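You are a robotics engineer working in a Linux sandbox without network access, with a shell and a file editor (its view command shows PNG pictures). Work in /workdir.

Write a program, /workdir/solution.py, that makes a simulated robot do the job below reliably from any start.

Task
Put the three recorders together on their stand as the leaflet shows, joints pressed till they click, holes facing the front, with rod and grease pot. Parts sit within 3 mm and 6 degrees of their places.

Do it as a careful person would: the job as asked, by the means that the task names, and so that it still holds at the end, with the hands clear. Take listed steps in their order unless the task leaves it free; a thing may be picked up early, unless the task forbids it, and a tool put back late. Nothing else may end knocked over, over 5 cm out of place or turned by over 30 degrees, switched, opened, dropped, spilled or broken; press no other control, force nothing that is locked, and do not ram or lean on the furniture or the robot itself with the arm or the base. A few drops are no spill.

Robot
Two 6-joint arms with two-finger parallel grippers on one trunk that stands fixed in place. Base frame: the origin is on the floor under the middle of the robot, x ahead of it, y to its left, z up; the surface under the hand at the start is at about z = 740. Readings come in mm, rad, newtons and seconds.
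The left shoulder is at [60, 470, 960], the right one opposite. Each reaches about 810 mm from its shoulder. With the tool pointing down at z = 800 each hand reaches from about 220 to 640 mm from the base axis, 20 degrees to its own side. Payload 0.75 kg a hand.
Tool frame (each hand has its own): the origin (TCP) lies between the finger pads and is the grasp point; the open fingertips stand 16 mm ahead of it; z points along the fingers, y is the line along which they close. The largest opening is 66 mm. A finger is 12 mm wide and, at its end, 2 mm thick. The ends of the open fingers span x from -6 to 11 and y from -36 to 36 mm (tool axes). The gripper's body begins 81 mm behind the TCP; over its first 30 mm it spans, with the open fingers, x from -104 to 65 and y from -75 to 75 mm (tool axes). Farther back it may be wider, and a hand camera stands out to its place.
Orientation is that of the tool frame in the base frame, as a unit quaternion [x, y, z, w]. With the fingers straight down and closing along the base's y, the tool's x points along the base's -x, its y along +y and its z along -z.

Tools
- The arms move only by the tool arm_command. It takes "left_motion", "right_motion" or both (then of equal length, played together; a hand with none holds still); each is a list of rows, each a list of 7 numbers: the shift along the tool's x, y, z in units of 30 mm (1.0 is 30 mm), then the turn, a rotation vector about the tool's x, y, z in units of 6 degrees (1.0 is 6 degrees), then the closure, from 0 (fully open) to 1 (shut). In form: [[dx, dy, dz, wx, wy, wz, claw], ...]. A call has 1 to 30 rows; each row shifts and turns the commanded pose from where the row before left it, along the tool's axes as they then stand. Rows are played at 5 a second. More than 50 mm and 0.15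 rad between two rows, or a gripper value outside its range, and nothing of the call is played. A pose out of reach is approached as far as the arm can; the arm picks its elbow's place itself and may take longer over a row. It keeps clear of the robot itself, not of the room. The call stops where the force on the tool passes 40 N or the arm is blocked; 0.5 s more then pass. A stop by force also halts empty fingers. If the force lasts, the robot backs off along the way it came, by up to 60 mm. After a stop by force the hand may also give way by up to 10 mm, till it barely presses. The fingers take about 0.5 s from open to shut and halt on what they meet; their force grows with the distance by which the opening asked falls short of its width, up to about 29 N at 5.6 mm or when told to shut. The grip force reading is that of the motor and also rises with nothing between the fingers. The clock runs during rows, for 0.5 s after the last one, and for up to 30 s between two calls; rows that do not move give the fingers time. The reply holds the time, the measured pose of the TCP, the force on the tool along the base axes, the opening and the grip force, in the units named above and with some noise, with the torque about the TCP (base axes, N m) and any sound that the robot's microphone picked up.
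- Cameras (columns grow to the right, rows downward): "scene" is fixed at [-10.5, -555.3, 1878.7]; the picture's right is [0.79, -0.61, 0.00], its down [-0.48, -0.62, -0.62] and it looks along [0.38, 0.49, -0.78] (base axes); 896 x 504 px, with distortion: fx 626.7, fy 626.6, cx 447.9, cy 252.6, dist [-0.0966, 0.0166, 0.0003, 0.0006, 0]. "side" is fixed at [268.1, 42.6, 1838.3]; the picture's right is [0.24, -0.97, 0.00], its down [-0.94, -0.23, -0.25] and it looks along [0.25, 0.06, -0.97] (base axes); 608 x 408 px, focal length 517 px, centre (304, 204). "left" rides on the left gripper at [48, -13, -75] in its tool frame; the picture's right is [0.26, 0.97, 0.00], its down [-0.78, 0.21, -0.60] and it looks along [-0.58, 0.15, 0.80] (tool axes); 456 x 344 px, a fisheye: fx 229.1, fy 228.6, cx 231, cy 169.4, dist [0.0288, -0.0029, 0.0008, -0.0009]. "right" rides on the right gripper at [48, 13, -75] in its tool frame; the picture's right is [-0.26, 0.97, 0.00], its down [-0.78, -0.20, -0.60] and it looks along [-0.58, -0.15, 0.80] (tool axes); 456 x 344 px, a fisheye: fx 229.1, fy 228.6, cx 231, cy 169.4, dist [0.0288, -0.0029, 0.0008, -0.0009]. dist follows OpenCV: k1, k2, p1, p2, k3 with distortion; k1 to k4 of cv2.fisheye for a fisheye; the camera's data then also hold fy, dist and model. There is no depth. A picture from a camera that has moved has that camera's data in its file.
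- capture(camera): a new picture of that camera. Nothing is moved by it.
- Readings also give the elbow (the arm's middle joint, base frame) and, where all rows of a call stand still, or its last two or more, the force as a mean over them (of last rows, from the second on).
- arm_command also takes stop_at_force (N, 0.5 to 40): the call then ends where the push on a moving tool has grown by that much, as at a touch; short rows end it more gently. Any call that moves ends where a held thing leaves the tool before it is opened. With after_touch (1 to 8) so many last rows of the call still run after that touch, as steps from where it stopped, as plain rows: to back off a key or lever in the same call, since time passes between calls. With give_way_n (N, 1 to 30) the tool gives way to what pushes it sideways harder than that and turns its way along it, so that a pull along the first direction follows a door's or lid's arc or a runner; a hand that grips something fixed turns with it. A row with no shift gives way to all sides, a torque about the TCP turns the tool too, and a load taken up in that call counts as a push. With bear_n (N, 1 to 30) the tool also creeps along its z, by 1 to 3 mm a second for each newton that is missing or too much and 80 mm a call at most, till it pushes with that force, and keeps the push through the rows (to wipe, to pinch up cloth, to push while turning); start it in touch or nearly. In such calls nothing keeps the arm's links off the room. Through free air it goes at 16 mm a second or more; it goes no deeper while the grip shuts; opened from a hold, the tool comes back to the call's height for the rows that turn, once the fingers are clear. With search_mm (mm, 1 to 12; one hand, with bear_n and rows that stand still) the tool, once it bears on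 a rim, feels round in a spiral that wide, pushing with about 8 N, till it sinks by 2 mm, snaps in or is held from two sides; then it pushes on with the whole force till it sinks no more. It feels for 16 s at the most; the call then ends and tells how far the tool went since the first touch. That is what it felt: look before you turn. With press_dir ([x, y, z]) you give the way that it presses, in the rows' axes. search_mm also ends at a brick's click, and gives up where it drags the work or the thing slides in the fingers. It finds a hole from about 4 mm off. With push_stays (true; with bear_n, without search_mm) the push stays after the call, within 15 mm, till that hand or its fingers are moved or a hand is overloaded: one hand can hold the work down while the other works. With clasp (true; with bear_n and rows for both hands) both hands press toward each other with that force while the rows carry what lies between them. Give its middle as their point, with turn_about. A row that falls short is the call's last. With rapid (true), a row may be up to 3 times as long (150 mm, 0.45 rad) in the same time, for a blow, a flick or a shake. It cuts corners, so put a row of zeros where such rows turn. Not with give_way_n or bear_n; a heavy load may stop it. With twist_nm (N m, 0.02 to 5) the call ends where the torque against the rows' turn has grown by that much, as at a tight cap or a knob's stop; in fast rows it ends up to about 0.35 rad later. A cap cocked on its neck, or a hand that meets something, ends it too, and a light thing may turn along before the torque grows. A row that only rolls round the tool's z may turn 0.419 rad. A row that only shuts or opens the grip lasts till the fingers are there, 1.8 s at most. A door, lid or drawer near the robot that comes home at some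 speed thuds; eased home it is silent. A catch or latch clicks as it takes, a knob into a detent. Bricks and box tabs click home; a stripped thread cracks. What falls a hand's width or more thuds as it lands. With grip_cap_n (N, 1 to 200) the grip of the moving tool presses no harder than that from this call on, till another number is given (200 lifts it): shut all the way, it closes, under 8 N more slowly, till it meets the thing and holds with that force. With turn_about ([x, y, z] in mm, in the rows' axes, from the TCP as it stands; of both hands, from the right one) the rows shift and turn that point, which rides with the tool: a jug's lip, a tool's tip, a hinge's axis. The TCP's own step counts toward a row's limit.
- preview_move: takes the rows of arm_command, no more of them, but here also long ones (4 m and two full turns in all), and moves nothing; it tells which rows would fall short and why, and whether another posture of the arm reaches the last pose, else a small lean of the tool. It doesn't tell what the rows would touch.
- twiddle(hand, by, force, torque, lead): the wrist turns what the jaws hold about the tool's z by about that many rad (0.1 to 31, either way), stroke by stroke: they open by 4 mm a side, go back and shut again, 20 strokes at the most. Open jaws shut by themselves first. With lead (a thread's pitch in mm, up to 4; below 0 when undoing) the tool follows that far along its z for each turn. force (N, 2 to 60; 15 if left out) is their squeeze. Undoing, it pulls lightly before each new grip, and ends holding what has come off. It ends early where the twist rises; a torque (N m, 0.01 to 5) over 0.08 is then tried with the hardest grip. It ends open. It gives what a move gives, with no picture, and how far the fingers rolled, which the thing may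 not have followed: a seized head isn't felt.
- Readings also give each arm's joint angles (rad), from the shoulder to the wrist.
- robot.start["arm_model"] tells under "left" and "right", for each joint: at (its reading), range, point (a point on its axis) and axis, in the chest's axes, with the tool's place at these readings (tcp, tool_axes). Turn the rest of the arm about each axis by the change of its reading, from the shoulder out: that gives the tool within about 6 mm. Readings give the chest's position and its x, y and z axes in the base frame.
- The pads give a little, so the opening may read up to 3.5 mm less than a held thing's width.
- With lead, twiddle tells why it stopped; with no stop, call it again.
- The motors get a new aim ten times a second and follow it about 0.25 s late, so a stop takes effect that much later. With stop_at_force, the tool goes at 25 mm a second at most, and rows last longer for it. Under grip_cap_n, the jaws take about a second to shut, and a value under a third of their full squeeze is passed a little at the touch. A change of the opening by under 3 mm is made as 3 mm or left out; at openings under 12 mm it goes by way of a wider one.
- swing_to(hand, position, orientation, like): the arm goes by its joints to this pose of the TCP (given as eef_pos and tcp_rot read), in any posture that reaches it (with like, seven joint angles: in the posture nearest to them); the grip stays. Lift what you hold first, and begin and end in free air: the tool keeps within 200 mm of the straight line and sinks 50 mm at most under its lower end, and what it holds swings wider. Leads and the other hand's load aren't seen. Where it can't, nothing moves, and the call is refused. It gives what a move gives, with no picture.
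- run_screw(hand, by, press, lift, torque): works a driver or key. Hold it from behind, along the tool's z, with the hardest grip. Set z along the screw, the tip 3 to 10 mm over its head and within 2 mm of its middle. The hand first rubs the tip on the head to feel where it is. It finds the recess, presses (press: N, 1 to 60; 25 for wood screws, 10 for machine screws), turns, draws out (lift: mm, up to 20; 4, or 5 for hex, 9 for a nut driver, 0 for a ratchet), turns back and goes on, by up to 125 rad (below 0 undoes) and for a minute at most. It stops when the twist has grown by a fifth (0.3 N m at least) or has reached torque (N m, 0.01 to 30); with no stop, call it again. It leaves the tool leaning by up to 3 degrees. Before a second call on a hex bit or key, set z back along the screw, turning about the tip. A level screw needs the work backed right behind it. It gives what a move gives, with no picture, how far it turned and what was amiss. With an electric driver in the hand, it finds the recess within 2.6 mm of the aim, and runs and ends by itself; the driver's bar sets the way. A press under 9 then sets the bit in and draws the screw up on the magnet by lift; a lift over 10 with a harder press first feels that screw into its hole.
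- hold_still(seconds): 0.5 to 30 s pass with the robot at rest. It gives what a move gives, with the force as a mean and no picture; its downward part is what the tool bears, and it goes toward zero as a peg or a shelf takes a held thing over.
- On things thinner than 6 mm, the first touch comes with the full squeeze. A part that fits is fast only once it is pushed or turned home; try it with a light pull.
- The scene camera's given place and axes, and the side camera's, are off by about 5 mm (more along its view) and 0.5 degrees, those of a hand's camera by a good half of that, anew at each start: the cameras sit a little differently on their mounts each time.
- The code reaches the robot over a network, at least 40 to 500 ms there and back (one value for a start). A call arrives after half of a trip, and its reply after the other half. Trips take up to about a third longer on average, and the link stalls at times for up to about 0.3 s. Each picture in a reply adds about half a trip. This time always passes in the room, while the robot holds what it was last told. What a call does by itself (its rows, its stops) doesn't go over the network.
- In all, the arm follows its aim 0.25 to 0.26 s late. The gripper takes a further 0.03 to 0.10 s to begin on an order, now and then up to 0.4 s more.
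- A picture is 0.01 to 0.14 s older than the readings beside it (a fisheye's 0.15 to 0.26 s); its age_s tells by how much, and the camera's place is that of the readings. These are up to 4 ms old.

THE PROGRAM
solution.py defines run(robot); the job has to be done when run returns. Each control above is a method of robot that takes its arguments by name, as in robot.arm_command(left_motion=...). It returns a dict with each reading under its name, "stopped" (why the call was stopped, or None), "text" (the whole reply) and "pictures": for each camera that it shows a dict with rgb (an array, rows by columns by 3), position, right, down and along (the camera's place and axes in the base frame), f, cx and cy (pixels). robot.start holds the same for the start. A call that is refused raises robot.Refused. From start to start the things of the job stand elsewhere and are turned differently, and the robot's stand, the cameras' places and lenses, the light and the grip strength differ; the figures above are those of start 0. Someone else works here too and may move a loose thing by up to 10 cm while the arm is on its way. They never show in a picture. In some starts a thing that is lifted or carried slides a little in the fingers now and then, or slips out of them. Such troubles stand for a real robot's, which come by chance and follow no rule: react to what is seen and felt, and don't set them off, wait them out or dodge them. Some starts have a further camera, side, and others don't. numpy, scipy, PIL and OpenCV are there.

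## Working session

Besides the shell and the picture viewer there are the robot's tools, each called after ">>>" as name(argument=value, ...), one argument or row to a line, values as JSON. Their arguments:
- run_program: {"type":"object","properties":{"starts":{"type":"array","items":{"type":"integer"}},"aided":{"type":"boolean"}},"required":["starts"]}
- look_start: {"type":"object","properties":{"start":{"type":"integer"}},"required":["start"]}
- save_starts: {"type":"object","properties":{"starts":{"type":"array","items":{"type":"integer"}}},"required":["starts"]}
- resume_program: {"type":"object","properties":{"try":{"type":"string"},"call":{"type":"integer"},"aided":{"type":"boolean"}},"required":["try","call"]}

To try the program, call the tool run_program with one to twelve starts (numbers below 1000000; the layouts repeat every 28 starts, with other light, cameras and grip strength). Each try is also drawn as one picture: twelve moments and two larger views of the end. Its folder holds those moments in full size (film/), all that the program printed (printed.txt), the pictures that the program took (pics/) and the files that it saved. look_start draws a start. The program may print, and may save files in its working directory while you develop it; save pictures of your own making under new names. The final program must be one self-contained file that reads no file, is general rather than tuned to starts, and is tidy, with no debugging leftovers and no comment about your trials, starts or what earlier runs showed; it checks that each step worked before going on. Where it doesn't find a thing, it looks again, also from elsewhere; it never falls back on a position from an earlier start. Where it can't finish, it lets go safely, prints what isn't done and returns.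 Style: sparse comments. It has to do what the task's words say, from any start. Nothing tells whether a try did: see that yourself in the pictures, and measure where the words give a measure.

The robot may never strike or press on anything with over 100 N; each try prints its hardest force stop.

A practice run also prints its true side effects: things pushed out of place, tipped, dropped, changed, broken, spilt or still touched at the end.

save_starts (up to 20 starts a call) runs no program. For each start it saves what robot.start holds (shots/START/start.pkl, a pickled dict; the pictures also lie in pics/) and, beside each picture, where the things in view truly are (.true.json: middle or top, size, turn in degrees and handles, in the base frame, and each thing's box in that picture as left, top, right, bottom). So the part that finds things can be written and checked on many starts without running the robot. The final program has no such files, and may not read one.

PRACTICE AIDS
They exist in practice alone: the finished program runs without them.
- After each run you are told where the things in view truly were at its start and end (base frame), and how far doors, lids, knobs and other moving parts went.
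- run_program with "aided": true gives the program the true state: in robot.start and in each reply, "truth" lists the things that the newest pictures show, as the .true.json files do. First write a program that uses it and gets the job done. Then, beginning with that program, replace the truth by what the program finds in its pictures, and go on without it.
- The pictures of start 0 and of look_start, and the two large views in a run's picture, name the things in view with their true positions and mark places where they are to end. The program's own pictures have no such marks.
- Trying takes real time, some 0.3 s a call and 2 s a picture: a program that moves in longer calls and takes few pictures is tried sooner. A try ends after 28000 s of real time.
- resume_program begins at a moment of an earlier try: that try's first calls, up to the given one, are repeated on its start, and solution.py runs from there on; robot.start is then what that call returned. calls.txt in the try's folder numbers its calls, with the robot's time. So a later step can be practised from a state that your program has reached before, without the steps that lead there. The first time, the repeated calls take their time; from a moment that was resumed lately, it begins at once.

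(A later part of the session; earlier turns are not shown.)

```bash
cd /workdir; cat src/e_world.py src/h_motion.py
```

```text
from d_parts import *

# ---------------------------------------------------------------- what the robot believes

def spread(shifts, turns):
    """Standard deviations of a pose, from mm and degrees."""
    return np.r_[np.broadcast_to(shifts, 3), np.broadcast_to(turns, 3) * DEG]


OFFSETS = np.array([1.0, 0.4, 0.4, 2.5, 2.0, 1.5]) * DEG
BASE = spread((5, 4, 2), (0.3, 0.3, 0.01))
PLAY = spread(0.35, 0.08)
MISFIT = np.diag(np.r_[spread(0.15, 0.1), 0.4] ** 2)


class Node:
    """A thing or a camera, posed in its parent (the room if there is none). Its error is six numbers of the state."""

    size = 6

    def __init__(self, name, solids=()):
        self.name, self.solids = name, solids
        self.colour, self.kind = name.split()[0], name.split()[-1]
        self.parent, self.local, self.at = None, None, None
        if solids:
            corners = np.concatenate([s.corners for s in solids])
            self.centre = (corners.min(0) + corners.max(0)) / 2
            self.reach = np.linalg.norm(corners - self.centre, axis=1).max()
            self.length, self.radius = corners[:, 2].max(), corners[:, 0].max()
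            self.stands = self.kind not in ("middle", "head", "rod")
            self.last, self.fallen, self.doubted = None, False, False
            self.belief, self.misses, self.home = None, 0, None

    @property
    def pose(self):
        return self.local if self.parent is None else self.parent.pose @ self.local

    @property
    def middle(self):
        return apply(self.pose, self.centre)

    @property
    def known(self):
        return self.local is not None and (self.parent is None or self.parent.known)

    def within(self, other):
        return self is other or self.parent is not None and self.parent.within(other)

    def relative(self, ancestor):
        return np.eye(4) if self is ancestor else self.parent.relative(ancestor) @ self.local

    def jacobian(self, n):
        J = np.zeros((6, n)) if self.parent is None else self.parent.jacobian(n)
        J[:, self.at] = adjoint(self.pose)
        return J

    def nudge(self, x):
        self.local = self.local @ twist(x)


class Arm(Node):
    """An arm's readings, corrected by joint offsets, the place of its base and some play."""

    size = 18

    def __init__(self, start, hand):
        super().__init__(hand)
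        self.chain, self.nominal = Chain(start, hand), Chain(start, hand)
        self.play, self.trim = np.zeros(6), np.eye(4)
        self.load, self.span, self.closure = None, 0.0, 0.0
        self.lean = np.zeros(6)
        self.note(start)

    def note(self, reply):
        self.q = np.array(reply[self.name + "_joint angles"])[JOINTS]
        self.gap = reply[self.name + "_finger_gap"]
        self.read = pose(Rotation.from_quat(reply[self.name + "_tcp_rot"]).as_matrix(), reply[self.name + "_eef_pos"])
        self.refresh()

    def refresh(self):
        self.local = self.chain.forward(self.q) @ inv(self.nominal.forward(self.q)) @ self.read @ self.trim @ twist(self.play)

    def jacobian(self, n):
        J = np.zeros((6, n))
        J[:, self.at] = np.c_[self.chain.jacobian(self.q, np.zeros(3)), adjoint(self.chain.base), adjoint(self.local)]
        return J

    def nudge(self, x):
        self.chain.offset = self.chain.offset + x[:6]
        self.chain.base = self.chain.base @ twist(x[6:12])
        self.play = self.play + x[12:]
        self.refresh()

    def scene(self, q=None):
        upper, fore, _, tool = self.chain.links(self.q if q is None else q)
        tool = self.local if q is None else tool
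        fingers = [(solids, tool @ shift(y=side * self.gap / 2)) for side, solids in FINGERS.items()]
        return fingers + [(PALM, tool), (FOREARM, fore), (UPPER_ARM, upper)]


class World:
    """A Kalman filter over the calibration of arms and cameras and the poses of all things."""

    def __init__(self, start):
        self.arms = {hand: Arm(start, hand) for hand in HANDS}
        self.cameras = {name: Node(name) for name in start["pictures"]}
        self.things = {name: Node(name, solids) for name, solids in shapes().items()}
        self.nodes = [*self.arms.values(), *self.cameras.values(), *self.things.values()]
        self.n = 0
        for node in self.nodes:
            node.at = slice(self.n, self.n + node.size)
            self.n += node.size
        self.P = np.zeros((self.n, self.n))
        self.mounts = {}
        for arm in self.arms.values():
            self.P[arm.at, arm.at] = np.diag(np.r_[OFFSETS, BASE, PLAY] ** 2)
        for name, camera in self.cameras.items():
            C = picture_pose(start["pictures"][name])
            if name in HANDS:
                self.mounts[name] = inv(self.arms[name].read) @ C
                self.put(camera, self.arms[name], self.mounts[name], spread(3, 0.4))
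            else:
                self.put(camera, None, C, spread((5, 5, 9), 0.5))
        for rest, (_, cradled) in RESTS.items():
            for name, (x, y, *_) in cradled.items():
                lying = pose(spin(0, -np.pi / 2), (x, y - self.things[name].length / 2, CRADLE_Z))
                self.put(self.things[name], self.things[rest], lying, spread((0.3, 0.3, 0.7), (0.2, 0.2, 1)))

    def put(self, node, parent, local, doubt):
        """Forget where node was. doubt is a covariance or standard deviations in its own axes."""
        node.parent, node.local = parent, local
        self.P[node.at] = self.P[:, node.at] = 0
        self.loosen(node, doubt)

    def loosen(self, node, doubt):
        self.P[node.at, node.at] += np.diag(doubt ** 2) if doubt.ndim == 1 else doubt

    def hand_on(self, node, parent):
        """Give node another parent where it stands."""
        F = np.eye(self.n)
        F[node.at] = adjoint(inv(node.pose)) @ (node.jacobian(self.n) - (parent.jacobian(self.n) if parent else 0))
        self.P = F @ self.P @ F.T
        node.parent, node.local = parent, inv(parent.pose) @ node.pose if parent else node.pose

    def reframe(self, thing, roll):
        """Turn a round thing's own axes; the thing stays as it is."""
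        A = adjoint(turn(2, -roll))
        thing.local = thing.local @ turn(2, roll)
        self.P[thing.at] = A @ self.P[thing.at]
        self.P[:, thing.at] = self.P[:, thing.at] @ A.T

    def learn_roll(self, thing, camera, roll, noise):
        h = (adjoint(inv(thing.pose)) @ (thing.jacobian(self.n) - camera.jacobian(self.n)))[5]
        if roll ** 2 > 6 * (h @ self.P @ h + noise ** 2):
            self.loosen(thing, np.r_[np.zeros(5), roll])
        gain = self.P @ h / (h @ self.P @ h + noise ** 2)
        self.P -= np.outer(gain, h @ self.P)
        self.nudge(gain * roll)

    def doubt(self, node, other, T):
        """Covariance of the motion of node against other, about and along the pose T."""
        A = adjoint(inv(T)) @ (node.jacobian(self.n) - other.jacobian(self.n))
        return A @ self.P @ A.T

    def note(self, reply):
        for arm in self.arms.values():
            before = arm.read
            arm.note(reply)
            step = np.abs(gap_between(before, arm.read) * (1, 1, 1, 150, 150, 150)).max()
            kept = np.exp(-step / 150)
            play = slice(arm.at.stop - 6, arm.at.stop)
            self.P[play] *= kept
            self.P[:, play] *= kept
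            self.P[play, play] += np.diag((1 - kept ** 2) * PLAY ** 2)
            arm.play = arm.play * kept
            arm.refresh()

    def view(self, camera, picture):
        view = View(camera, picture)
        if camera in HANDS:
            arm = self.arms[camera]
            # A picture's pose is finer than the arm's own reading.
            arm.trim = inv(arm.read) @ view.read @ inv(self.mounts[camera])
            arm.refresh()
        return view

    def nudge(self, x):
        for node in self.nodes:
            if node.local is not None:
                node.nudge(x[node.at])

    def placed(self):
        return [thing for thing in self.things.values() if thing.known]

    def scene(self, camera=None, without=None):
        scene = [(thing.solids, thing.pose) for thing in self.placed() if not thing.within(without)]
        scene.append((PLATFORM, np.eye(4)))
        for hand, arm in self.arms.items():
            scene += arm.scene()[:2 if hand == camera else None]
        return scene

    def leverage(self, view, C, camera, edges, things):
        """For each thing: its edges, how they move with it (or swell), and how it moves with the state."""
        pull = np.einsum("ni,nij->nj", edges.normals, edges.motion(view, C))
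        for k in np.unique(edges.owner):
            i = np.flatnonzero(edges.owner == k)
            middle = things[k].middle
            J = np.c_[pull[i], np.cross(edges.points[i] - middle, pull[i]), edges.outward[i]]
            A = adjoint(pose(p=-middle)) @ (things[k].jacobian(self.n) - camera.jacobian(self.n))
            yield things[k], i, J, A

    def align(self, view, wanted):
        """Pull the state onto the edges in a picture, coarse to fine."""
        things, camera = self.placed(), self.cameras[view.camera]
        total, information, support, width = np.zeros(self.n), np.zeros((self.n, self.n)), {}, None
        while width != 1.0:
            C = camera.pose
            edges = Edges(view, C, self.scene(view.camera), [k for k, t in enumerate(things) if t in wanted], 4.0)
            groups = [g for g in self.leverage(view, C, camera, edges, things) if len(g[1]) >= 5]
            if not groups:
                break
            gates = [np.sqrt(((J[:, :6] @ (A @ self.P @ A.T)) * J[:, :6]).sum(1)) for _, _, J, A in groups]
            widest = np.clip(1.3 * max(np.percentile(gate, 80) for gate in gates), 1.7, 22)
            width = widest if width is None else max(0.68 * width, 1.0)
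            gates = [np.clip(1.3 * gate, 1.7, widest) * width / widest for gate in gates]
            shifts, likeness = edges.peaks(view, int(2.5 * width) + 2)
            x = np.zeros(self.n)
            for _ in range(3):
                information, pull = np.zeros((self.n, self.n)), np.zeros(self.n)
                for (thing, i, J, A), gate in zip(groups, gates):
                    gate = np.maximum(gate, 1.0)
                    near = likeness[i] * np.exp(-0.5 * ((shifts[i] - (J[:, :6] @ (A @ x))[:, None]) / gate[:, None]) ** 2)
                    mass = near.sum(1)
                    weighted = J.T * (mass / (mass + 0.1) / gate ** 2)
                    H = weighted @ J
                    damp = np.linalg.inv(np.eye(7) + H @ MISFIT)
                    information += A.T @ (damp @ H)[:6, :6] @ A
                    pull += A.T @ (damp @ weighted @ ((near * shifts[i]).sum(1) / (mass + 1e-9)))[:6]
                    support[thing] = (len(i), (mass > 0.25).mean())
                x = np.linalg.solve(np.eye(self.n) + self.P @ information, self.P @ pull - total)
            self.nudge(x)
            total += x
        return total, information, support

    def rehearse(self, view, thing):
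        """A thing's edge points in a picture and the share of them that is borne out, without learning from it."""
        states = [(node, dict(vars(node))) for node in self.nodes + [arm.chain for arm in self.arms.values()]]
        support = self.align(view, {thing})[2]
        for node, state in states:
            vars(node).update(state)
        return support.get(thing, (0, 0))

    def fit(self, view, wanted=None, enough=0.35):
        """Learn from a picture. Returns for each thing in view how many edge points it has and what share was seen."""
        wanted, report = set(wanted or self.placed()), {}
        while True:
            total, information, support = self.align(view, wanted)
            report.update(support)
            absent = {thing for thing, (_, share) in support.items() if share < enough}
            if not absent:
                P = np.linalg.solve(np.eye(self.n) + self.P @ information, self.P)
                self.P = (P + P.T) / 2
                return report
            self.nudge(-total)
            wanted -= absent
from g_room import *

# ---------------------------------------------------------------- moving the arms

OPENING = 66.0
SAG = np.array([0, 0.12, 0.12, 0.5, 0.5, 0.5]) * DEG
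FRICTION = np.array([0.12, 0.2, 0.1, 0.1, 0.1, 0.1]) * DEG
GIVE = np.array([0.3, 0.2, 0.22, 0.7, 0.7, 0.7]) * DEG


def trace(*words):
    with open("dev.txt", "a") as f:
        print("   ", *words, file=f)


class Trouble(Exception):
    """A step did not work."""


class NoWay(Trouble):
    """No clear way was found."""


def straight(A, B, step=4.0):
    """Poses along the straight way from A to B."""
    D = gap_between(A, B)
    n = int(max(np.linalg.norm(D[:3]), 150 * np.linalg.norm(D[3:])) / step) + 1
    return np.array([A @ twist(D * k / n) for k in range(n + 1)])


def unloaded(arm, q):
    """The aim that holds the arm's own weight at q."""
    return q - SAG * arm.nominal.weight(q)


def friction(arm, q):
    """How far a joint's aim has to lead before the joint turns."""
    return FRICTION + 0.08 * DEG * np.abs(arm.nominal.weight(q))


class Driver:
    """Sends rows that allow for the arms' sag and friction, and keeps the world up to date."""

    def __init__(self, robot):
        self.robot = robot
        self.world = World(robot.start)
        self.rng = np.random.default_rng(0)
        self.reply, self.heard = robot.start, []

    def call(self, name, **arguments):
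        try:
            self.reply = getattr(self.robot, name)(**arguments)
        except self.robot.Refused as refusal:
            raise Trouble(f"{name} was refused: {refusal}")
        self.world.note(self.reply)
        if self.reply.get("heard"):
            self.heard.append(self.reply["heard"])
            trace("heard", self.reply["heard"])
        if "out of reach" in self.reply["text"]:
            trace("SHORT", [l for l in self.reply["text"].split("\n") if "out of reach" in l])
        if self.reply.get("stopped"):
            trace("STOPPED", self.reply["stopped"])
        return self.reply

    def check_grip(self, arm):
        thing = arm.load
        if thing is not None and arm.closure == 1 and arm.gap < 0.4 * arm.span:
            self.world.hand_on(thing, None)
            arm.load, thing.last, thing.local, thing.fallen = None, thing.middle, None, True
            raise Trouble(f"the {thing.name} slipped out of the {arm.name} hand")

    def capture(self, camera):
        return self.world.view(camera, self.robot.capture(camera=camera)["pictures"][camera])

    def conclude(self, arm, aim):
        """Take stock after a move. Returns why it was stopped, if it was."""
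        stopped = self.reply["stopped"] or ("out of reach" if "out of reach" in self.reply["text"] else None)
        arm.lean = (arm.q if stopped else aim) - unloaded(arm, arm.q)
        for each in self.world.arms.values():
            self.check_grip(each)
        return stopped

    def send(self, arm, aims, **options):
        """One call that takes the motors' aim through aims."""
        poses = arm.nominal.forward(np.array([unloaded(arm, arm.q) + arm.lean, *aims]))
        rows = []
        for A, B in zip(poses, poses[1:]):
            step = gap_between(A, B)
            n = int(max(np.linalg.norm(step[:3]) / 49, np.linalg.norm(step[3:]) / 0.147)) + 1
            way = [A @ twist(step * k / n) for k in range(n + 1)]
            rows += [[*(gap_between(a, b) / spread(30, 6)), arm.closure] for a, b in zip(way, way[1:])]
        self.call("arm_command", **{arm.name + "_motion": rows}, **options)
        return self.conclude(arm, aims[-1])

    def play(self, arm, postures, swing=False):
        """Move through free air, leaning on each joint's friction in the direction that it turns."""
        before, lean, aims = arm.q, arm.lean, []
        for a, b in zip([before, *postures], postures):
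            limit = friction(arm, b)
            lean = np.clip(lean + limit * (b - a) / (0.06 * DEG), -limit, limit)
            aims.append(unloaded(arm, b) + lean)
        if swing:
            T, like = arm.nominal.forward(aims[-1]), np.insert(aims[-1], 2, 0)
            self.call("swing_to", hand=arm.name, position=list(T[:3, 3]), orientation=list(Rotation.from_matrix(T[:3, :3]).as_quat()), like=list(like))
            stopped = self.conclude(arm, aims[-1])
        else:
            stopped = self.send(arm, aims)
        slid = ((arm.q - before) * lean > 0.2 * DEG * limit) & (not stopped)
        arm.lean = np.where(slid, lean, np.clip(arm.lean, -limit, limit))
        if len(postures) > 8 or swing:
            trace("END", "swing" if swing else "rows", arm.name, "%.1f" % np.linalg.norm((arm.nominal.forward(postures[-1]) - arm.read)[:3, 3]), *np.round((arm.q - postures[-1]) / DEG, 2), *np.round(arm.nominal.weight(arm.q) - arm.nominal.weight(before), 2))
        return stopped

    def bear(self, arm, T, more):
        """In contact: steer towards the pose T and push down by so many newtons more."""
        torque = arm.chain.jacobian(arm.q, arm.pose[:3, 3])[2] * more / 1000
        aim = unloaded(arm, arm.q) + arm.lean
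        step = self.postures(arm, T[None])[1] - arm.q - GIVE * torque
        return self.send(arm, [aim + step / 2] + [aim + step] * 3)

    def relax(self, arm):
        aim = unloaded(arm, arm.q)
        self.send(arm, [aim + arm.lean * share for share in np.linspace(1, 0, int(np.abs(arm.lean).max() / DEG) + 3)[1:]])

    def follow(self, arm, path, pace=1.0):
        """Run along a chain of postures. Rows can't pass a straight wrist: that stretch is swung by the joints."""
        path = np.concatenate([np.linspace(a, b, int(np.abs(b - a).max() / 0.03) + 2)[1:] for a, b in zip(path, path[1:])])
        bent = np.flatnonzero(np.abs(path[:, 4]) > WRIST_BEND - 0.03)
        cuts = [b for a, b in zip(bent, bent[1:]) if path[a, 4] * path[b, 4] < 0]
        for k, piece in enumerate(np.split(path, cuts)):
            if k < len(cuts):
                piece = piece[:np.flatnonzero(np.abs(piece[:, 4]) > WRIST_BEND - 0.03)[-1] + 1]
            stopped = k and self.play(arm, piece[:1], swing=True) or self.run_along(arm, piece, pace)
            if stopped:
                return stopped
        return None

    def run_along(self, arm, path, pace):
        """Play close postures as rows, easing in and out. pace 1 is about 170 mm a second."""
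        path = np.r_[[arm.q], path]
        poses = arm.nominal.forward(path)
        steps = np.array([gap_between(A, B) for A, B in zip(poses, poses[1:])])
        effort = np.max([np.linalg.norm(steps[:, :3], axis=1) / 34, np.linalg.norm(steps[:, 3:], axis=1) / 0.11,
                         np.abs(np.diff(path, axis=0)).max(1) / 0.2], 0)
        way = np.r_[0, np.cumsum(effort + 1e-9)] / pace
        n = int(way[-1] + 2.5)
        speed = np.minimum(np.minimum(np.arange(n) + 1, n - np.arange(n)), 2.5)
        times = np.cumsum(speed) / speed.sum() * way[-1]
        postures = np.array([np.interp(times, way, joint) for joint in path.T]).T
        for chunk in np.array_split(postures, (n - 1) // 27 + 1):
            stopped = self.play(arm, chunk)
            if stopped:
                return stopped
            if np.abs(arm.q - chunk[-1]).max() > 0.3:
                return "off the planned way"
        return None

    def postures(self, arm, poses):
        """Postures along poses, on from the present one; small errors of the model cancel."""
        poses = poses @ inv(arm.pose) @ arm.chain.forward(arm.q)
        path = [arm.q]
        for T in poses:
            path.append(arm.chain.nearest(T, path[-1]))
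        if arm.chain.slack(np.array(path)).min() < 0 or np.abs(np.diff(path, axis=0)).max() > 0.8:
            raise Trouble(f"the {arm.name} hand can't follow a straight line there")
        return path

    def glide(self, arm, T, pace=0.5):
        return self.follow(arm, self.postures(arm, straight(arm.pose, T)), pace)

    def settle(self, arm, T, point=(0, 0, 0), within=0.7, tries=7):
        """Correct until point (in the tool) is where the tool pose T puts it."""
        for k in range(tries + 1):
            off = np.linalg.norm(apply(arm.pose, point) - apply(T, point)) + 20 * np.linalg.norm(gap_between(arm.pose, T)[3:])
            if off < within + 0.25 * k or k == tries:
                return off
            if self.play(arm, self.postures(arm, straight(arm.pose, T, 12)[1:])[1:]):
                raise Trouble(f"the {arm.name} hand met something")

    def travel(self, arm, goal, path=None):
        """Go to a posture by a clear way."""
        for _ in range(3):
            path = path or Room(self.world, arm).route(arm.q, goal, self.rng)
            if path is None:
                break
            stopped, path = self.follow(arm, path), None
            if not stopped:
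                return
            trace("travel", arm.name, stopped)
        raise NoWay(f"no clear way for the {arm.name} arm")

    def grip(self, arm, gap, **options):
        arm.closure = float(np.clip(1 - gap / OPENING, 0, 1))
        self.call("arm_command", **{arm.name + "_motion": [[0] * 6 + [arm.closure]] * 3}, **options)
```

```bash
cd /workdir; grep -n "trace\|focus\|checkpoint" src/[a-k]_*.py | cut -c1-150; head -20 src/a_geom.py; grep -n "^import\|^from" src/[a-k]_*.py; cat ed.py
```

```text
src/h_motion.py:11:def trace(*words):
src/h_motion.py:58:            trace("heard", self.reply["heard"])
src/h_motion.py:60:            trace("SHORT", [l for l in self.reply["text"].split("\n") if "out of reach" in l])
src/h_motion.py:62:            trace("STOPPED", self.reply["stopped"])
src/h_motion.py:111:            trace("END", "swing" if swing else "rows", arm.name, "%.1f" % np.linalg.norm((arm.nominal.forward(postures[-1]) - arm.
src/h_motion.py:189:            trace("travel", arm.name, stopped)
src/j_watch.py:95:            trace("hint", view.camera, thing.name, [(round(f[0], 2), f[1][:2, 3]) for f in found])
src/j_watch.py:105:            trace("locate", view.camera, thing.name, "%.2f" % score, T[:2, 3], "%.0f" % (yaw_of(T) / DEG), count, "%.2f" % share, "
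src/j_watch.py:126:            trace("FLIP", borne)
src/j_watch.py:162:        trace("recheck", thing.name, round(rating, 2))
src/j_watch.py:183:            trace("MISS", thing.name, thing.misses)
src/j_watch.py:195:        if thing.name == getattr(self, "focus", None):
src/j_watch.py:196:            trace("marks", thing.name, "px %.0f/%.0f at %.0f like %.2f odds %.2f" % (pixels[k], pixels.max(), ROLLS[k] / DEG, b, od
src/j_watch.py:226:        trace("face", thing.name, "held" if thing.parent in self.arms.values() else "stand" if thing.within(self.stand) else "table
src/j_watch.py:228:        self.focus = thing.name
src/j_watch.py:230:        self.focus = None
src/j_watch.py:250:                    trace("show", thing.name, "%.2f" % gain[k], np.round([side[k] / DEG, rise[k] / DEG]))
src/j_watch.py:255:                    self.focus = thing.name
src/j_watch.py:257:                    self.focus = None
src/j_watch.py:318:                trace("LOST", thing.name)
src/k_job.py:70:        trace("ways", *[f"{w[1].name[0]} {w[0]:.1f}" for w in ways])
src/k_job.py:101:            trace("UNSEEN", thing.name)
src/k_job.py:108:        trace("took", thing.name, arm.name, "h %.0f tilt %.0f off %.1f gap %.1f of %.1f" % (grasps.height[k], grasps.tilt[k], off, ar
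src/k_job.py:170:            trace("relay", thing.name, "direct %.1f over %.1f" % (direct, cost))
src/k_job.py:177:        trace("regrasp", thing.name, "direct %.1f over %.1f" % (direct, cost))
src/k_job.py:262:        left = np.trace(np.linalg.inv(np.linalg.inv(prior) + across[:, :, None] * across[:, None]), axis1=1, axis2=2)
src/k_job.py:263:        score = 6 * np.sqrt(left / np.trace(prior)) + 0.3 * cost + distance / 150 + 0.3 * np.abs(q - arm.q).max(1)
src/k_job.py:298:            trace("doubt", doubt, "roll %.1f" % (self.roll_doubt(thing) / DEG))
src/k_job.py:318:            trace("creep %.1f %.1f %.1f" % (x, y, z - depth), self.reply[arm.name + "_force"])
src/k_job.py:326:        trace("entered %.1f of %.1f" % (height(), depth), apply(inv(place), thing.pose[:3, 3])[:2], self.reply[arm.name + "_force"])
src/k_job.py:339:            trace("lowered %.1f" % height(), self.reply[arm.name + "_force"])
src/k_job.py:363:        trace("pressed", k, self.heard, hardest, "%.1f" % above)
src/k_job.py:418:        trace("swivel", part and part.name, "by %.1f cost %.1f" % (by / DEG, cost))
src/k_job.py:429:            trace("turned %.1f" % (turned / DEG))
src/k_job.py:450:                trace("askew", colour, off / DEG, found, [round(self.roll_doubt(p) / DEG, 1) for p in parts])
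src/k_job.py:484:                self.checkpoint(name)
import cv2
import numpy as np
from scipy.spatial.transform import Rotation

EX, EY, EZ = np.eye(3)
DEG = np.pi / 180
HANDS = ("left", "right")


# ---------------------------------------------------------------- geometry

def unit(v):
    v = np.asarray(v, float)
    return v / np.maximum(np.linalg.norm(v, axis=-1, keepdims=True), 1e-12)


def wrap(a):
    return (a + np.pi) % (2 * np.pi) - np.pi


src/a_geom.py:1:import cv2
src/a_geom.py:2:import numpy as np
src/a_geom.py:3:from scipy.spatial.transform import Rotation
src/b_kin.py:1:from a_geom import *
src/c_solid.py:1:from b_kin import *
src/c_solid.py:2:from scipy.spatial import ConvexHull
src/d_parts.py:1:from c_solid import *
src/e_world.py:1:from d_parts import *
src/f_find.py:1:from e_world import *
src/g_room.py:1:from f_find import *
src/h_motion.py:1:from g_room import *
src/i_plan.py:1:from h_motion import *
src/j_watch.py:1:from i_plan import *
src/k_job.py:1:from j_watch import *
def sub(f,a,b,n=1):
    p='/workdir/src/'+f+'.py'; s=open(p).read(); assert s.count(a)>=1,(f,a); assert n==0 or s.count(a)==n,(f,a,s.count(a)); open(p,'w').write(s.replace(a,b))
```

```bash
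cd /workdir; cat src/i_plan.py src/g_room.py; cat src/d_parts.py
```

```text
from h_motion import *

# ---------------------------------------------------------------- choosing grasps and viewpoints

BACK_OFF = 45.0
PAD_X = 3.0


def short_of(value, enough, span):
    return np.maximum(enough - value, 0) / span


def girth(thing, height):
    """Width of a turned thing under a pad at this height."""
    return 2 * thing.solids[0].radius(height + np.linspace(-5, 5, 5)).max()


class Grasps:
    """Tool poses in a thing's own axes, each with a cost and the opening to approach it with."""

    def __init__(self, thing, spots=None):
        kind, L = thing.kind, thing.length
        across = (-45, -30, -15, 0, 15, 30, 45)
        if spots:
            holds = [(height, t, 0, cost + (t / 30) ** 2) for height, cost in spots for t in across]
        elif kind == "foot":
            holds = [(0.43 * L, t, 0, 0.0) for t in (-30, -15, 0, 15, 30, 45, 60)]
            holds += [(0.86 * L, t, 0, 1.0 - t / 150) for t in (0, 15, 30, 45, 60, 75, 90)]
        elif kind == "pot":
            holds = [(17.5, t, 10, 1.0 - t / 90) for t in (30, 38, 45, 52, 60, 68, 75, 82, 90)]
        else:
            spots = {"middle": np.arange(0.2, 0.81, 0.1), "head": (0.12, 0.36, 0.5, 0.6, 0.79), "rod": (0.5, 0.68, 0.82, 0.93)}[kind]
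            best = {"middle": 0.5, "head": 0.45, "rod": 0.82}[kind]
            holds = [(s * L, t, 0, abs(s - best) * L / 40 + 2 * (s < 0.15) + (t / 40) ** 2) for s in spots for t in across]
            if kind == "head":
                holds += [(0.5 * L, t, 5, 0.6 + (t / 40) ** 2) for t in across[1:-1]] + [(0.79 * L, t, 0, 3.0) for t in (65, 90)]
        found, first = [], 0.0
        if thing.fallen and abs(thing.pose[2, 2]) < 0.7:
            first = np.arctan2(thing.pose[2, 1], thing.pose[2, 0])
            holds += [(height, 0, back, cost + back / 4) for height, t, _, cost in holds if t == 30 for back in (7, 11.5)]
        for height, tilt, back, cost in holds:
            for around in first + np.arange(24) * 15 * DEG:
                out = heading(around) * np.cos(tilt * DEG) + EZ * np.sin(tilt * DEG)
                for side in (1, -1):
                    G = tool_pose(EZ * height, -out, side * np.cross(heading(around + np.pi / 2), out))
                    found.append((G @ shift(-PAD_X, 0, -back), cost, height, tilt))
        self.poses, self.cost, self.height, self.tilt = (np.array(column) for column in zip(*found))
        girths = [girth(thing, h) for h in set(self.height)]
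        self.pinch, self.opening = min(girths) - 2, max(girths) + 13

    def any_way_round(self, cost):
        return np.broadcast_to(cost.reshape(-1, 24, 2).min(1, keepdims=True), (len(cost) // 48, 24, 2)).ravel()


def rate(chain, stations):
    """Cost and postures for a hand that goes through stations [(poses, room, least clearance)] in straight lines."""
    q = np.array([chain.inverse(T) for T, _, _ in stations])
    bend, slack, elbow = np.abs(q[..., 4]).min(0), chain.slack(q).min(0), q[..., 2].min(0)
    ok = (slack > 0.1) & (bend > 0.22) & (elbow > 0.42) & (np.abs(np.diff(q, axis=0)).max((0, -1), initial=0) < 0.9)
    cost = np.where(ok, 3 * short_of(slack, 0.35, 0.25) + 2 * short_of(bend, 0.55, 0.3) + 3 * short_of(elbow, 1.0, 0.45)
                    + 4 * short_of(elbow, 0.6, 0.18) + 0.15 * np.abs(q[0, ..., 3]) + 0.05 * np.abs(q[0, ..., 5]), np.inf)
    tight = np.zeros(cost.shape)
    for postures, (_, room, least) in zip(q, stations):
        ok = np.isfinite(tight + cost)
        spare = room.clear(postures[ok]) - least
        tight[ok] = np.maximum(tight[ok], np.where(spare < -2.5, np.inf, 4 * short_of(spare, 8, 8) ** 2 + short_of(spare, 2, 0.7)))
    cost = cost + tight
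    pick = cost.argmin(0)
    return cost.min(0), q[:, pick, np.arange(len(pick))]


def berths(world, arm, thing, place, grasps, rise=45, G=None):
    """Rate a thing's grasps (or the tool poses G) at place. The stations are: backed off, open, shut, and raised with it."""
    G = grasps.poses if G is None else G
    T = place @ G
    shut, ajar, wide = (Room(world, arm, gap, skip=[thing], alone=True) for gap in (grasps.pinch, grasps.opening, OPENING))
    cost, q = rate(arm.chain, [(T @ shift(z=-BACK_OFF), wide, 4), (T, ajar, 1), (T, shut, 0.5), (moved(T, EZ * rise), shut, 5)])
    own = clearance(G, PALM_BALLS, [(thing.solids, np.eye(4))], floor=False)
    return np.where(own > 6, cost, np.inf), q


def apart(first, second, opening):
    """Clearance between two hands that hold one thing by these grasps, while either comes or goes."""
    balls = hand_balls(opening)
    hand = [(solids, shift(y=side * (opening / 2 + d))) for side, solids in FINGERS.items() for d in (0, -8)] + [(PALM, np.eye(4))]
    least = clearance(inv(first) @ second, balls, hand, floor=False)
    for a, b in ((first, second), (second, first)):
        for back in (15, BACK_OFF):
            ok = least > 0
            least[ok] = np.minimum(least[ok], clearance((inv(a) @ b)[ok] @ shift(z=-back), balls, hand, floor=False))
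    return least


def crowding(first, second, opening):
    spare = apart(first, second, opening)
    return np.where(spare > 1, 5 * short_of(spare, 10, 8) ** 2, np.inf)


def meeting(world, thing, grasps, rng):
    """Where two hands (poses in its axes, by name) can both get at thing: the cost, and their postures there and backed off."""
    left, right = grasps["left"], grasps["right"]
    across = unit(right[:3, 2] - left[:3, 2])
    frame = tool_pose((left[:3, 3] + right[:3, 3]) / 2, right[:3, 2] + left[:3, 2] + 1e-3 * left[:3, 0], across)
    frame = frame @ inv(tool_pose((0, 0, 0), EX, EY))
    n = 700
    where = rng.uniform((300, -90, 900), (520, 130, 1180), (n, 3))
    pitch = np.where(rng.random(n) < 0.7, rng.normal(0.7, 0.6, n), rng.uniform(-np.pi, np.pi, n))
    place = pose(spin(2, rng.normal(0, 0.3, n)) @ spin(0, rng.normal(0, 0.3, n)) @ spin(1, pitch), where) @ inv(frame)
    cost, postures = (where[:, 2] - 900) / 120, {}
    for hand, arm in world.arms.items():
        T = place @ grasps[hand]
        room = Room(world, arm, OPENING, skip=[thing], alone=True, held=(thing, inv(grasps[hand])))
        extra, postures[hand] = rate(arm.chain, [(T, room, 25), (T @ shift(z=-BACK_OFF - 10), room, 22)])
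        cost = cost + extra
    for k in np.argsort(cost)[:10]:
        if np.isfinite(cost[k]):
            _, fore, _, _ = world.arms["left"].chain.links(postures["left"][0, k])
            if clearance(fore[None], FOREARM_BALLS, world.arms["right"].scene(postures["right"][0, k]))[0] > 20:
                return cost[k], {hand: q[:, k] for hand, q in postures.items()}
    return np.inf, None


def viewpoints(world, arm, point, distances, elevations, least, rng, n=900, azimuths=(-np.pi, np.pi), above=(14, 14), aside=0):
    """Postures from which the arm's camera sees point so many degrees above and aside of the picture's middle.
    Returns their costs, the postures and the camera's poses."""
    rise = rng.uniform(*elevations, n) * DEG
    distance = rng.uniform(*distances, n)
    facing = spin(2, rng.uniform(*azimuths, n)) @ spin(1, -np.pi / 2 - rise) @ spin(2, rng.uniform(-np.pi, np.pi, n))
    C = pose(facing, point - facing[:, :, 2] * distance[:, None]) @ turn(0, -rng.uniform(*above, n) * DEG)
    C = C @ turn(1, rng.uniform(-aside, aside, n) * DEG)
    room = Room(world, arm, OPENING if arm.load is None else None, alone=all(a.load is None for a in world.arms.values()))
    cost, q = rate(arm.chain, [(C @ inv(world.cameras[arm.name].local), room, least)])
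    ok = np.isfinite(cost)
    return cost[ok], q[0, ok], C[ok]


def in_sight(world, arm, q, points, slack):
    """Which of the points nothing hides from the arm's camera at posture q, short of slack before them."""
    eye = apply(arm.chain.forward(q), world.cameras[arm.name].local[:3, 3])
    scene = [(t.solids, t.pose) for t in world.placed() if not t.within(arm)] + arm.scene(q)[:2]
    scene += [part for other in world.arms.values() if other is not arm and other.load for part in other.scene()]
    return cast(scene, eye, unit(points - eye))[0] > np.linalg.norm(points - eye, axis=1) - slack


def turnings(world, arm, parts, part, grasps, by):
    """Rate the grasps by which the arm can turn part, and with it all parts, about its axis."""
    shut, ajar, wide = (Room(world, arm, gap, skip=parts, alone=True) for gap in (grasps.pinch, grasps.opening, OPENING))
    T = [part.pose @ turn(2, a) @ grasps.poses for a in np.linspace(0, by, int(abs(by) / 0.4) + 2)]
    back = shift(z=-BACK_OFF)
    cost, q = rate(arm.chain, [(T[0] @ back, wide, 4), (T[0], ajar, 2), *[(each, shut, 2) for each in T],
                               (T[-1], ajar, 2), (T[-1] @ back, wide, 4)])
    own = clearance(T[0], PALM_BALLS, [(t.solids, t.pose) for t in parts], floor=False)
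    beside = clearance(T[0], finger_balls(grasps.opening), [(t.solids, t.pose) for t in parts if t is not part], floor=False)
    return np.where((own > 6) & (beside > 2), cost + grasps.cost, np.inf), q[0]
from f_find import *

# ---------------------------------------------------------------- clearance and paths

FAR = 40.0
WRIST_BEND = 0.16
UNSEEN = [box(*TABLE, (TABLE_Z, TABLE_Z + 90), "other")]
REACHES = np.array([600, 600, 500, 200, 220, 120.0])


def finger_balls(gap):
    return np.concatenate([(FINGER_BALLS + (0, gap / 2, 0, 0)) * (1, side, 1, 1) for side in (1, -1)])


def hand_balls(gap):
    return np.r_[finger_balls(gap), PALM_BALLS]


def load_balls(thing, held):
    """Balls that fill a turned thing which sits at held in the tool."""
    r = thing.radius
    z = np.linspace(0.6 * r, thing.length - 0.6 * r, int(thing.length / 12) + 1)
    return np.c_[apply(held, np.outer(z, EZ)), np.full(len(z), r)]


def clearance(T, balls, scene, floor=True):
    """Least distance (up to FAR) from the balls, placed at each pose of T, to the scene and the table."""
    points, radii = apply(T, balls[:, :3]), balls[:, 3]
    least = np.minimum(points[..., 2] - radii - TABLE_Z if floor else FAR, np.full(points.shape[:-1], FAR))
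    for solids, S in scene:
        local = apply(inv(S), points)
        corners = np.concatenate([s.corners for s in solids])
        outside = np.maximum(corners.min(0) - local, local - corners.max(0)).max(-1)
        near = np.nonzero(outside - radii < least)
        if len(near[0]):
            least[near] = np.minimum(least[near], np.min([s.distance(local[near]) for s in solids], 0) - radii[near[-1]])
    return least.min(-1)


class Room:
    """What one arm has to keep clear of."""

    def __init__(self, world, arm, gap=None, skip=(), alone=False, held=None):
        self.chain = arm.chain
        other, = [a for a in world.arms.values() if a is not arm]
        self.scene = [(t.solids, t.pose) for t in world.placed()
                      if t not in skip and not t.within(arm) and not (alone and t.within(other))]
        self.scene += [(PLATFORM, np.eye(4))] + [(TURRET, a.chain.base) for a in (arm, other)]
        if not alone:
            self.scene += other.scene()
        if not all(t.known for t in world.things.values()):
            self.scene.append((UNSEEN, np.eye(4)))
        self.balls = hand_balls(arm.gap if gap is None else gap)
        if held is None and arm.load is not None and arm.load not in skip:
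            held = (arm.load, arm.load.local)
        if held:
            self.balls = np.r_[self.balls, load_balls(*held)]

    def clear(self, q):
        """Clearance for each posture; -FAR where the arm can't take it."""
        found = np.full(q.shape[:-1], -FAR)
        ok = (self.chain.slack(q) > 0.04) & (q[..., 2] > 0.25) & (q[..., 2] < 2.85)
        if ok.any():
            upper, fore, wrist, tool = self.chain.links(q[ok])
            own = clearance(inv(wrist) @ tool, PALM_BALLS[:-3], [([tube(24, -300, -45)], np.eye(4))], floor=False)
            least = np.minimum(clearance(tool, self.balls, self.scene), clearance(fore, FOREARM_BALLS, self.scene))
            found[ok] = np.where(own > 0, least, -FAR)
        return found

    def passable(self, a, b, ends, margin):
        """Whether the straight way between two postures is clear. Near the ends (posture, clearance) less will do."""
        q = np.linspace(a, b, int(np.abs(b - a) @ REACHES / 22) + 2)
        if min(abs(a[4]), abs(b[4])) < min(WRIST_BEND, *(abs(end[4]) for end, _ in ends)):
            return False
        if a[4] * b[4] < 0 and abs(b[4] - a[4]) < 0.4 * np.abs(b - a).max():
            return False
        need = np.min([np.minimum(margin, has - 2 + 0.004 * margin * (np.abs(q - end) @ REACHES)) for end, has in ends], 0)
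        return all((self.clear(q[k]) >= need[k]).all() for k in (slice(-1, None, -5), slice(None)))

    def ways_out(self, q, ends, margin):
        """A tree of postures that take the hand up, back or sideways from q."""
        tree, T = [(q, None)], self.chain.forward(q)
        for way in (EZ, -T[:3, 2], unit(EZ - T[:3, 2]), T[:3, 0], -T[:3, 0]):
            node = tree[0]
            for far in (25, 55, 95, 150):
                step = self.chain.nearest(moved(T, way * far), node[0])
                if not (np.abs(step - node[0]).max() < 0.6 and self.passable(node[0], step, ends, margin)):
                    break
                node = (step, node)
            if node is not tree[0]:
                tree.append(node)
        return tree

    def route(self, start, goal, rng, margin=22.0):
        """Postures that lead from start to goal (two trees grown till they meet, then short cuts), or None."""
        ends = [(q, self.clear(q[None])[0]) for q in (start, goal)]
        if self.passable(start, goal, ends, margin):
            return [start, goal]
        trees = [self.ways_out(q, ends, margin) for q in (start, goal)]
        tries = [node[0] for tree in trees for node in tree[1:]]
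        low, high = self.chain.limits.T
        for k in range(300):
            a, b = (tree[rng.integers(len(tree))][0] for tree in trees)
            centre = a + (b - a) * rng.beta(0.7, 0.7) - rng.random() * np.array((0, 0.4, 0.25, 0, 0, 0))
            q = np.clip(centre + rng.normal(size=6) * (0.3, 0.3, 0.3, 0.6, 0.6, 0.6) * rng.uniform(0.2, 0.9 + k / 200), low + 0.1, high - 0.1)
            q = tries.pop() if tries else q
            if self.clear(q[None])[0] < margin:
                continue
            links = []
            for tree in trees:
                near = sorted(tree, key=lambda node: np.abs(node[0] - q) @ REACHES)[:3]
                links.append(next((node for node in near if self.passable(node[0], q, ends, margin)), None))
                if links[-1] is not None:
                    tree.append((q, links[-1]))
            if all(link is not None for link in links):
                halves = [[], []]
                for half, node in zip(halves, (trees[0][-1], trees[1][-1][1])):
                    while node is not None:
                        half.append(node[0])
                        node = node[1]
                return self.shorten(halves[0][::-1] + halves[1], ends, margin)
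        return self.route(start, goal, rng, 12.0) if margin > 12 else None

    def shorten(self, path, ends, margin):
        k = 1
        while k < len(path) - 1:
            if self.passable(path[k - 1], path[k + 1], ends, margin):
                del path[k]
                continue
            for share in (0.5, 0.3):
                q = path[k] + share * ((path[k - 1] + path[k + 1]) / 2 - path[k])
                if all(self.passable(q, path[k + side], ends, margin) for side in (-1, 1)):
                    path[k] = q
            k += 1
        return path
from c_solid import *

# ---------------------------------------------------------------- the things of the job

# Each recorder is the brown one scaled: (across, along).
SCALES = {"brown": (1.0, 1.0), "cream": (0.76, 0.689), "black": (0.635, 0.521)}
TRIM = {"brown": "cream", "cream": "brown", "black": "cream"}
STAND_TOP = 24.0
PEGS = {"brown": (-88.5, 6.7, 86.0), "cream": (-16.0, 4.7, 66.0), "black": (46.3, 3.8, 55.0)}
RING, SOCKET = (98.5, -24.0), (102.5, 28.2)
LOW_TENON, TOP_TENON = 16.8, 20.8


def foot_shape(colour):
    k, n = SCALES[colour]
    top, trim = 104.5 * n, TRIM[colour]
    rows = [(0, 8 * k, trim), (0, 21 * k, trim), (8.7 * k, 21 * k, trim), (8.7 * k, 19.8 * k, colour)]
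    profile = ((28, 13), (55, 11.8), (61, 13.2), (66.5, 12.3), (78, 16.9), (93, 17.8), (104.5, 15.4))
    rows += [(z * n, r * k, colour) for z, r in profile]
    return [Lathe(rows + [(top, 10.7 * k, "dark"), (top - LOW_TENON * k, 10.7 * k, "dark"), (top - LOW_TENON * k, 0, "dark")])]


def middle_shape(colour):
    k, n = SCALES[colour]
    a, b = LOW_TENON * k, LOW_TENON * k + 190 * n
    top = b + TOP_TENON * k
    return [Lathe([(0, 0, "dark"), (0, 7 * k, "cork"), (0, 10.1 * k, "cork"), (a, 10.1 * k, colour), (a, 12.4 * k, colour),
                   (b, 14.6 * k, colour), (b, 11.9 * k, "cork"), (top, 11.9 * k, "cork"), (top, 8 * k, "dark"), (top, 0, "dark")])]


def head_shape(colour):
    k, n = SCALES[colour]

    def band(z, below, above):
        a, b, trim = z * n - 2 * k, z * n + 2 * k, TRIM[colour]
        return [(a, below * k, trim), (a, 16.6 * k, trim), (b, 16.6 * k, trim), (b, above * k, colour)]

    def wood(*profile):
        return [(z * n, r * k, colour) for z, r in profile]

    socket = [(TOP_TENON * k, 0, "dark"), (TOP_TENON * k, 12.8 * k, "dark"), (0, 12.8 * k, colour)]
    return [Lathe(socket + wood((0, 16), (9.8, 19), (27.8, 18.1)) + band(44.3, 14.3, 15.1) + band(126.4, 15.7, 15.1)
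                  + wood((141.3, 18.1)) + [(z * n, r * k, "beak") for z, r in ((151, 16.4), (178, 9), (178, 0))])]


def marks(colour, kind):
    """What a joint shows on its front (its -y side): (height, half height, half angle of a window or None for a hole)."""
    k, n = SCALES[colour]
    if kind == "head":
        return [(100.5 * n, 12.4 * n, 26 * DEG)]
    if kind == "foot":
        return [(83.7 * n, 2.5 * k, None)]
    holes = ((0.265, 2.2), (0.407, 2.5), (0.586, 2.3), (0.733, 2.8), (0.874, 2.1))
    return [(LOW_TENON * k + 190 * n * s, r * k, None) for s, r in holes]


def rod_shape():
    return [Lathe([(0, 0, "oak"), (0, 2.6, "oak"), (171.6, 2.6, "red"), (171.6, 4.6, "red"), (174.6, 6.6, "red"),
                   (221.6, 6.6, "red"), (224.6, 4.6, "red"), (224.6, 0, "red")])]


def pot_shape():
    return [Lathe([(0, 0, "pot"), (0, 14.4, "pot"), (13.2, 14.4, "lid"), (13.2, 14.9, "lid"), (20.6, 14.9, "lid"), (20.6, 0, "lid")])]


def stand_shape():
    h = STAND_TOP
    pegs = [Lathe([(h, 0, "peg"), (h, r, "peg"), (top - 5, r, "peg"), (top, 0.57 * r, "peg"), (top, 0, "peg")], (x, 0, 0))
            for x, r, top in PEGS.values()]
    ring = Lathe([(h, 15.5, "brass"), (h, 20.2, "brass"), (30, 20.2, "brass"), (30, 15.5, "brass"), (h, 15.5, "brass")], (*RING, 0))
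    socket = Lathe([(h, 0, "brown"), (h, 8.2, "brown"), (61, 8.2, "brass"), (62, 8.2, "brass"), (62, 3.7, "dark"),
                    (h + 1, 3.7, "dark"), (h + 1, 0, "dark")], (*SOCKET, 0))
    return [board(125, 55, h, 4, "stand"), *pegs, ring, socket]


def leaflet_shape():
    sheet = Hull([(x, y, z) for x in (-210, 210) for y, z in ((-96, 1), (-93, 0), (54, 264), (57, 262))], "paper")
    return [sheet, box((-210, 210), (-94, 96), (0, 1.5), "paper")]


# What lies on the rests: its place across and along, the radius of its cradles and where they stand.
RESTS = {
    "long rest": ((106.5, 110), {"black middle": (-78.5, -3, 9, (-40, 36)), "brown middle": (-23.5, -3, 14, (-74, 71)),
                                 "cream middle": (31.5, -3, 11, (-52, 47)), "rod": (86, -3, 5, (-84, 88))}),
    "short rest": ((97.5, 65), {"brown head": (-67.5, 0, 16, (-30, 28)), "black head": (2.5, 0, 10, (-15, 15)),
                                "cream head": (67.5, 0, 12, (-19, 19))}),
}
CRADLE_Z = 31.8


def rest_shape(name):
    (a, b), things = RESTS[name]
    cradles = [box((x - r - 3.5, x + r + 3.5), (y - 4, y + 4), (8, CRADLE_Z - 0.5 * r), "felt")
               for x, _, r, ys in things.values() for y in ys]
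    return [board(a, b, 8.5, 2.5, "oak"), *cradles]


def shapes():
    found = {"stand": stand_shape(), "leaflet": leaflet_shape(), "pot": pot_shape(), "rod": rod_shape()}
    found.update({name: rest_shape(name) for name in RESTS})
    for colour in SCALES:
        found.update({colour + " foot": foot_shape(colour), colour + " middle": middle_shape(colour),
                      colour + " head": head_shape(colour)})
    return found


# ---------------------------------------------------------------- the robot's own shape

def finger_shape(side):
    blade = [(x, y, 16.5) for x in (-2.5, 11) for y in (-0.7, 3.5)]
    blade += [(-27, 6, -58), (-26, 30, -58), (21, 3.5, -38), (20, 25, -34), (20, 6, -84), (22, 31, -84), (-26, 6, -84), (-26, 31, -84)]
    bump = [(19.5 + 13 * np.cos(a), y, -50 + 13 * np.sin(a)) for a in np.arange(8) * np.pi / 4 for y in (3.5, 28)]
    return [Hull(np.array(corners) * (1, side, 1), "robot") for corners in (blade, bump)]


def tube(radius, start, end):
    return Lathe([(start, 0, "robot"), (start, radius, "robot"), (end, radius, "robot"), (end, 0, "robot")])


FINGERS = {side: finger_shape(side) for side in (1, -1)}
PALM = [box((-32, 32), (-76, 76), (-113, -80), "robot"), box((-32, 32), (-34, 34), (-225, -113), "robot"),
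        box((-116, -32), (-28, 28), (-155, -92), "robot"), box((32, 66), (-28, 28), (-108, -76), "robot")]
UPPER_ARM, FOREARM = [tube(65, -60, 330)], [tube(45, -40, 330)]
PLATFORM = [box((-400, 235), (-700, 700), (500, 840), "robot")]
TURRET = [tube(110, -150, 20)]

# Balls (x, y, z, radius) that fill a finger, from its tip back, and the rest of the hand.
FINGER_BALLS = np.array([(x, 1.4 + 14 * t, 15 - 73 * t, 1.8 + 9 * t) for t in (0, 0.09, 0.2) for x in (-0.7 - 16 * t, 9.2 + 4 * t)]
                        + [(x, y, 15 - 73 * t, 4) for t in (0.33, 0.48, 0.63) for x in (1.5 - 24 * t, 7 + 14 * t) for y in (3.3 + 6 * t, 28 * t)]
                        + [(x, y, z, 7) for z, x in ((-45, -15.5), (-59, -20)) for y in (12, 1 - 0.38 * z)]
                        + [(19.5, 16, -48, 14), (-14, 18, -73, 14), (10, 18, -73, 14)])
PALM_BALLS = np.array([(x, y, -97, 18) for x in (-12, 12) for y in range(-60, 61, 24)]
                      + [(50, -13, -84, 17), (50, 13, -84, 17), (-90, 0, -122, 29), (-55, 0, -125, 24),
                         (0, 0, -135, 36), (0, 0, -168, 36), (0, 0, -200, 42)], float)
FOREARM_BALLS = np.array([(0, 0, z, 38) for z in range(50, 300, 45)] + [(0, 0, 0, 55)], float)
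```

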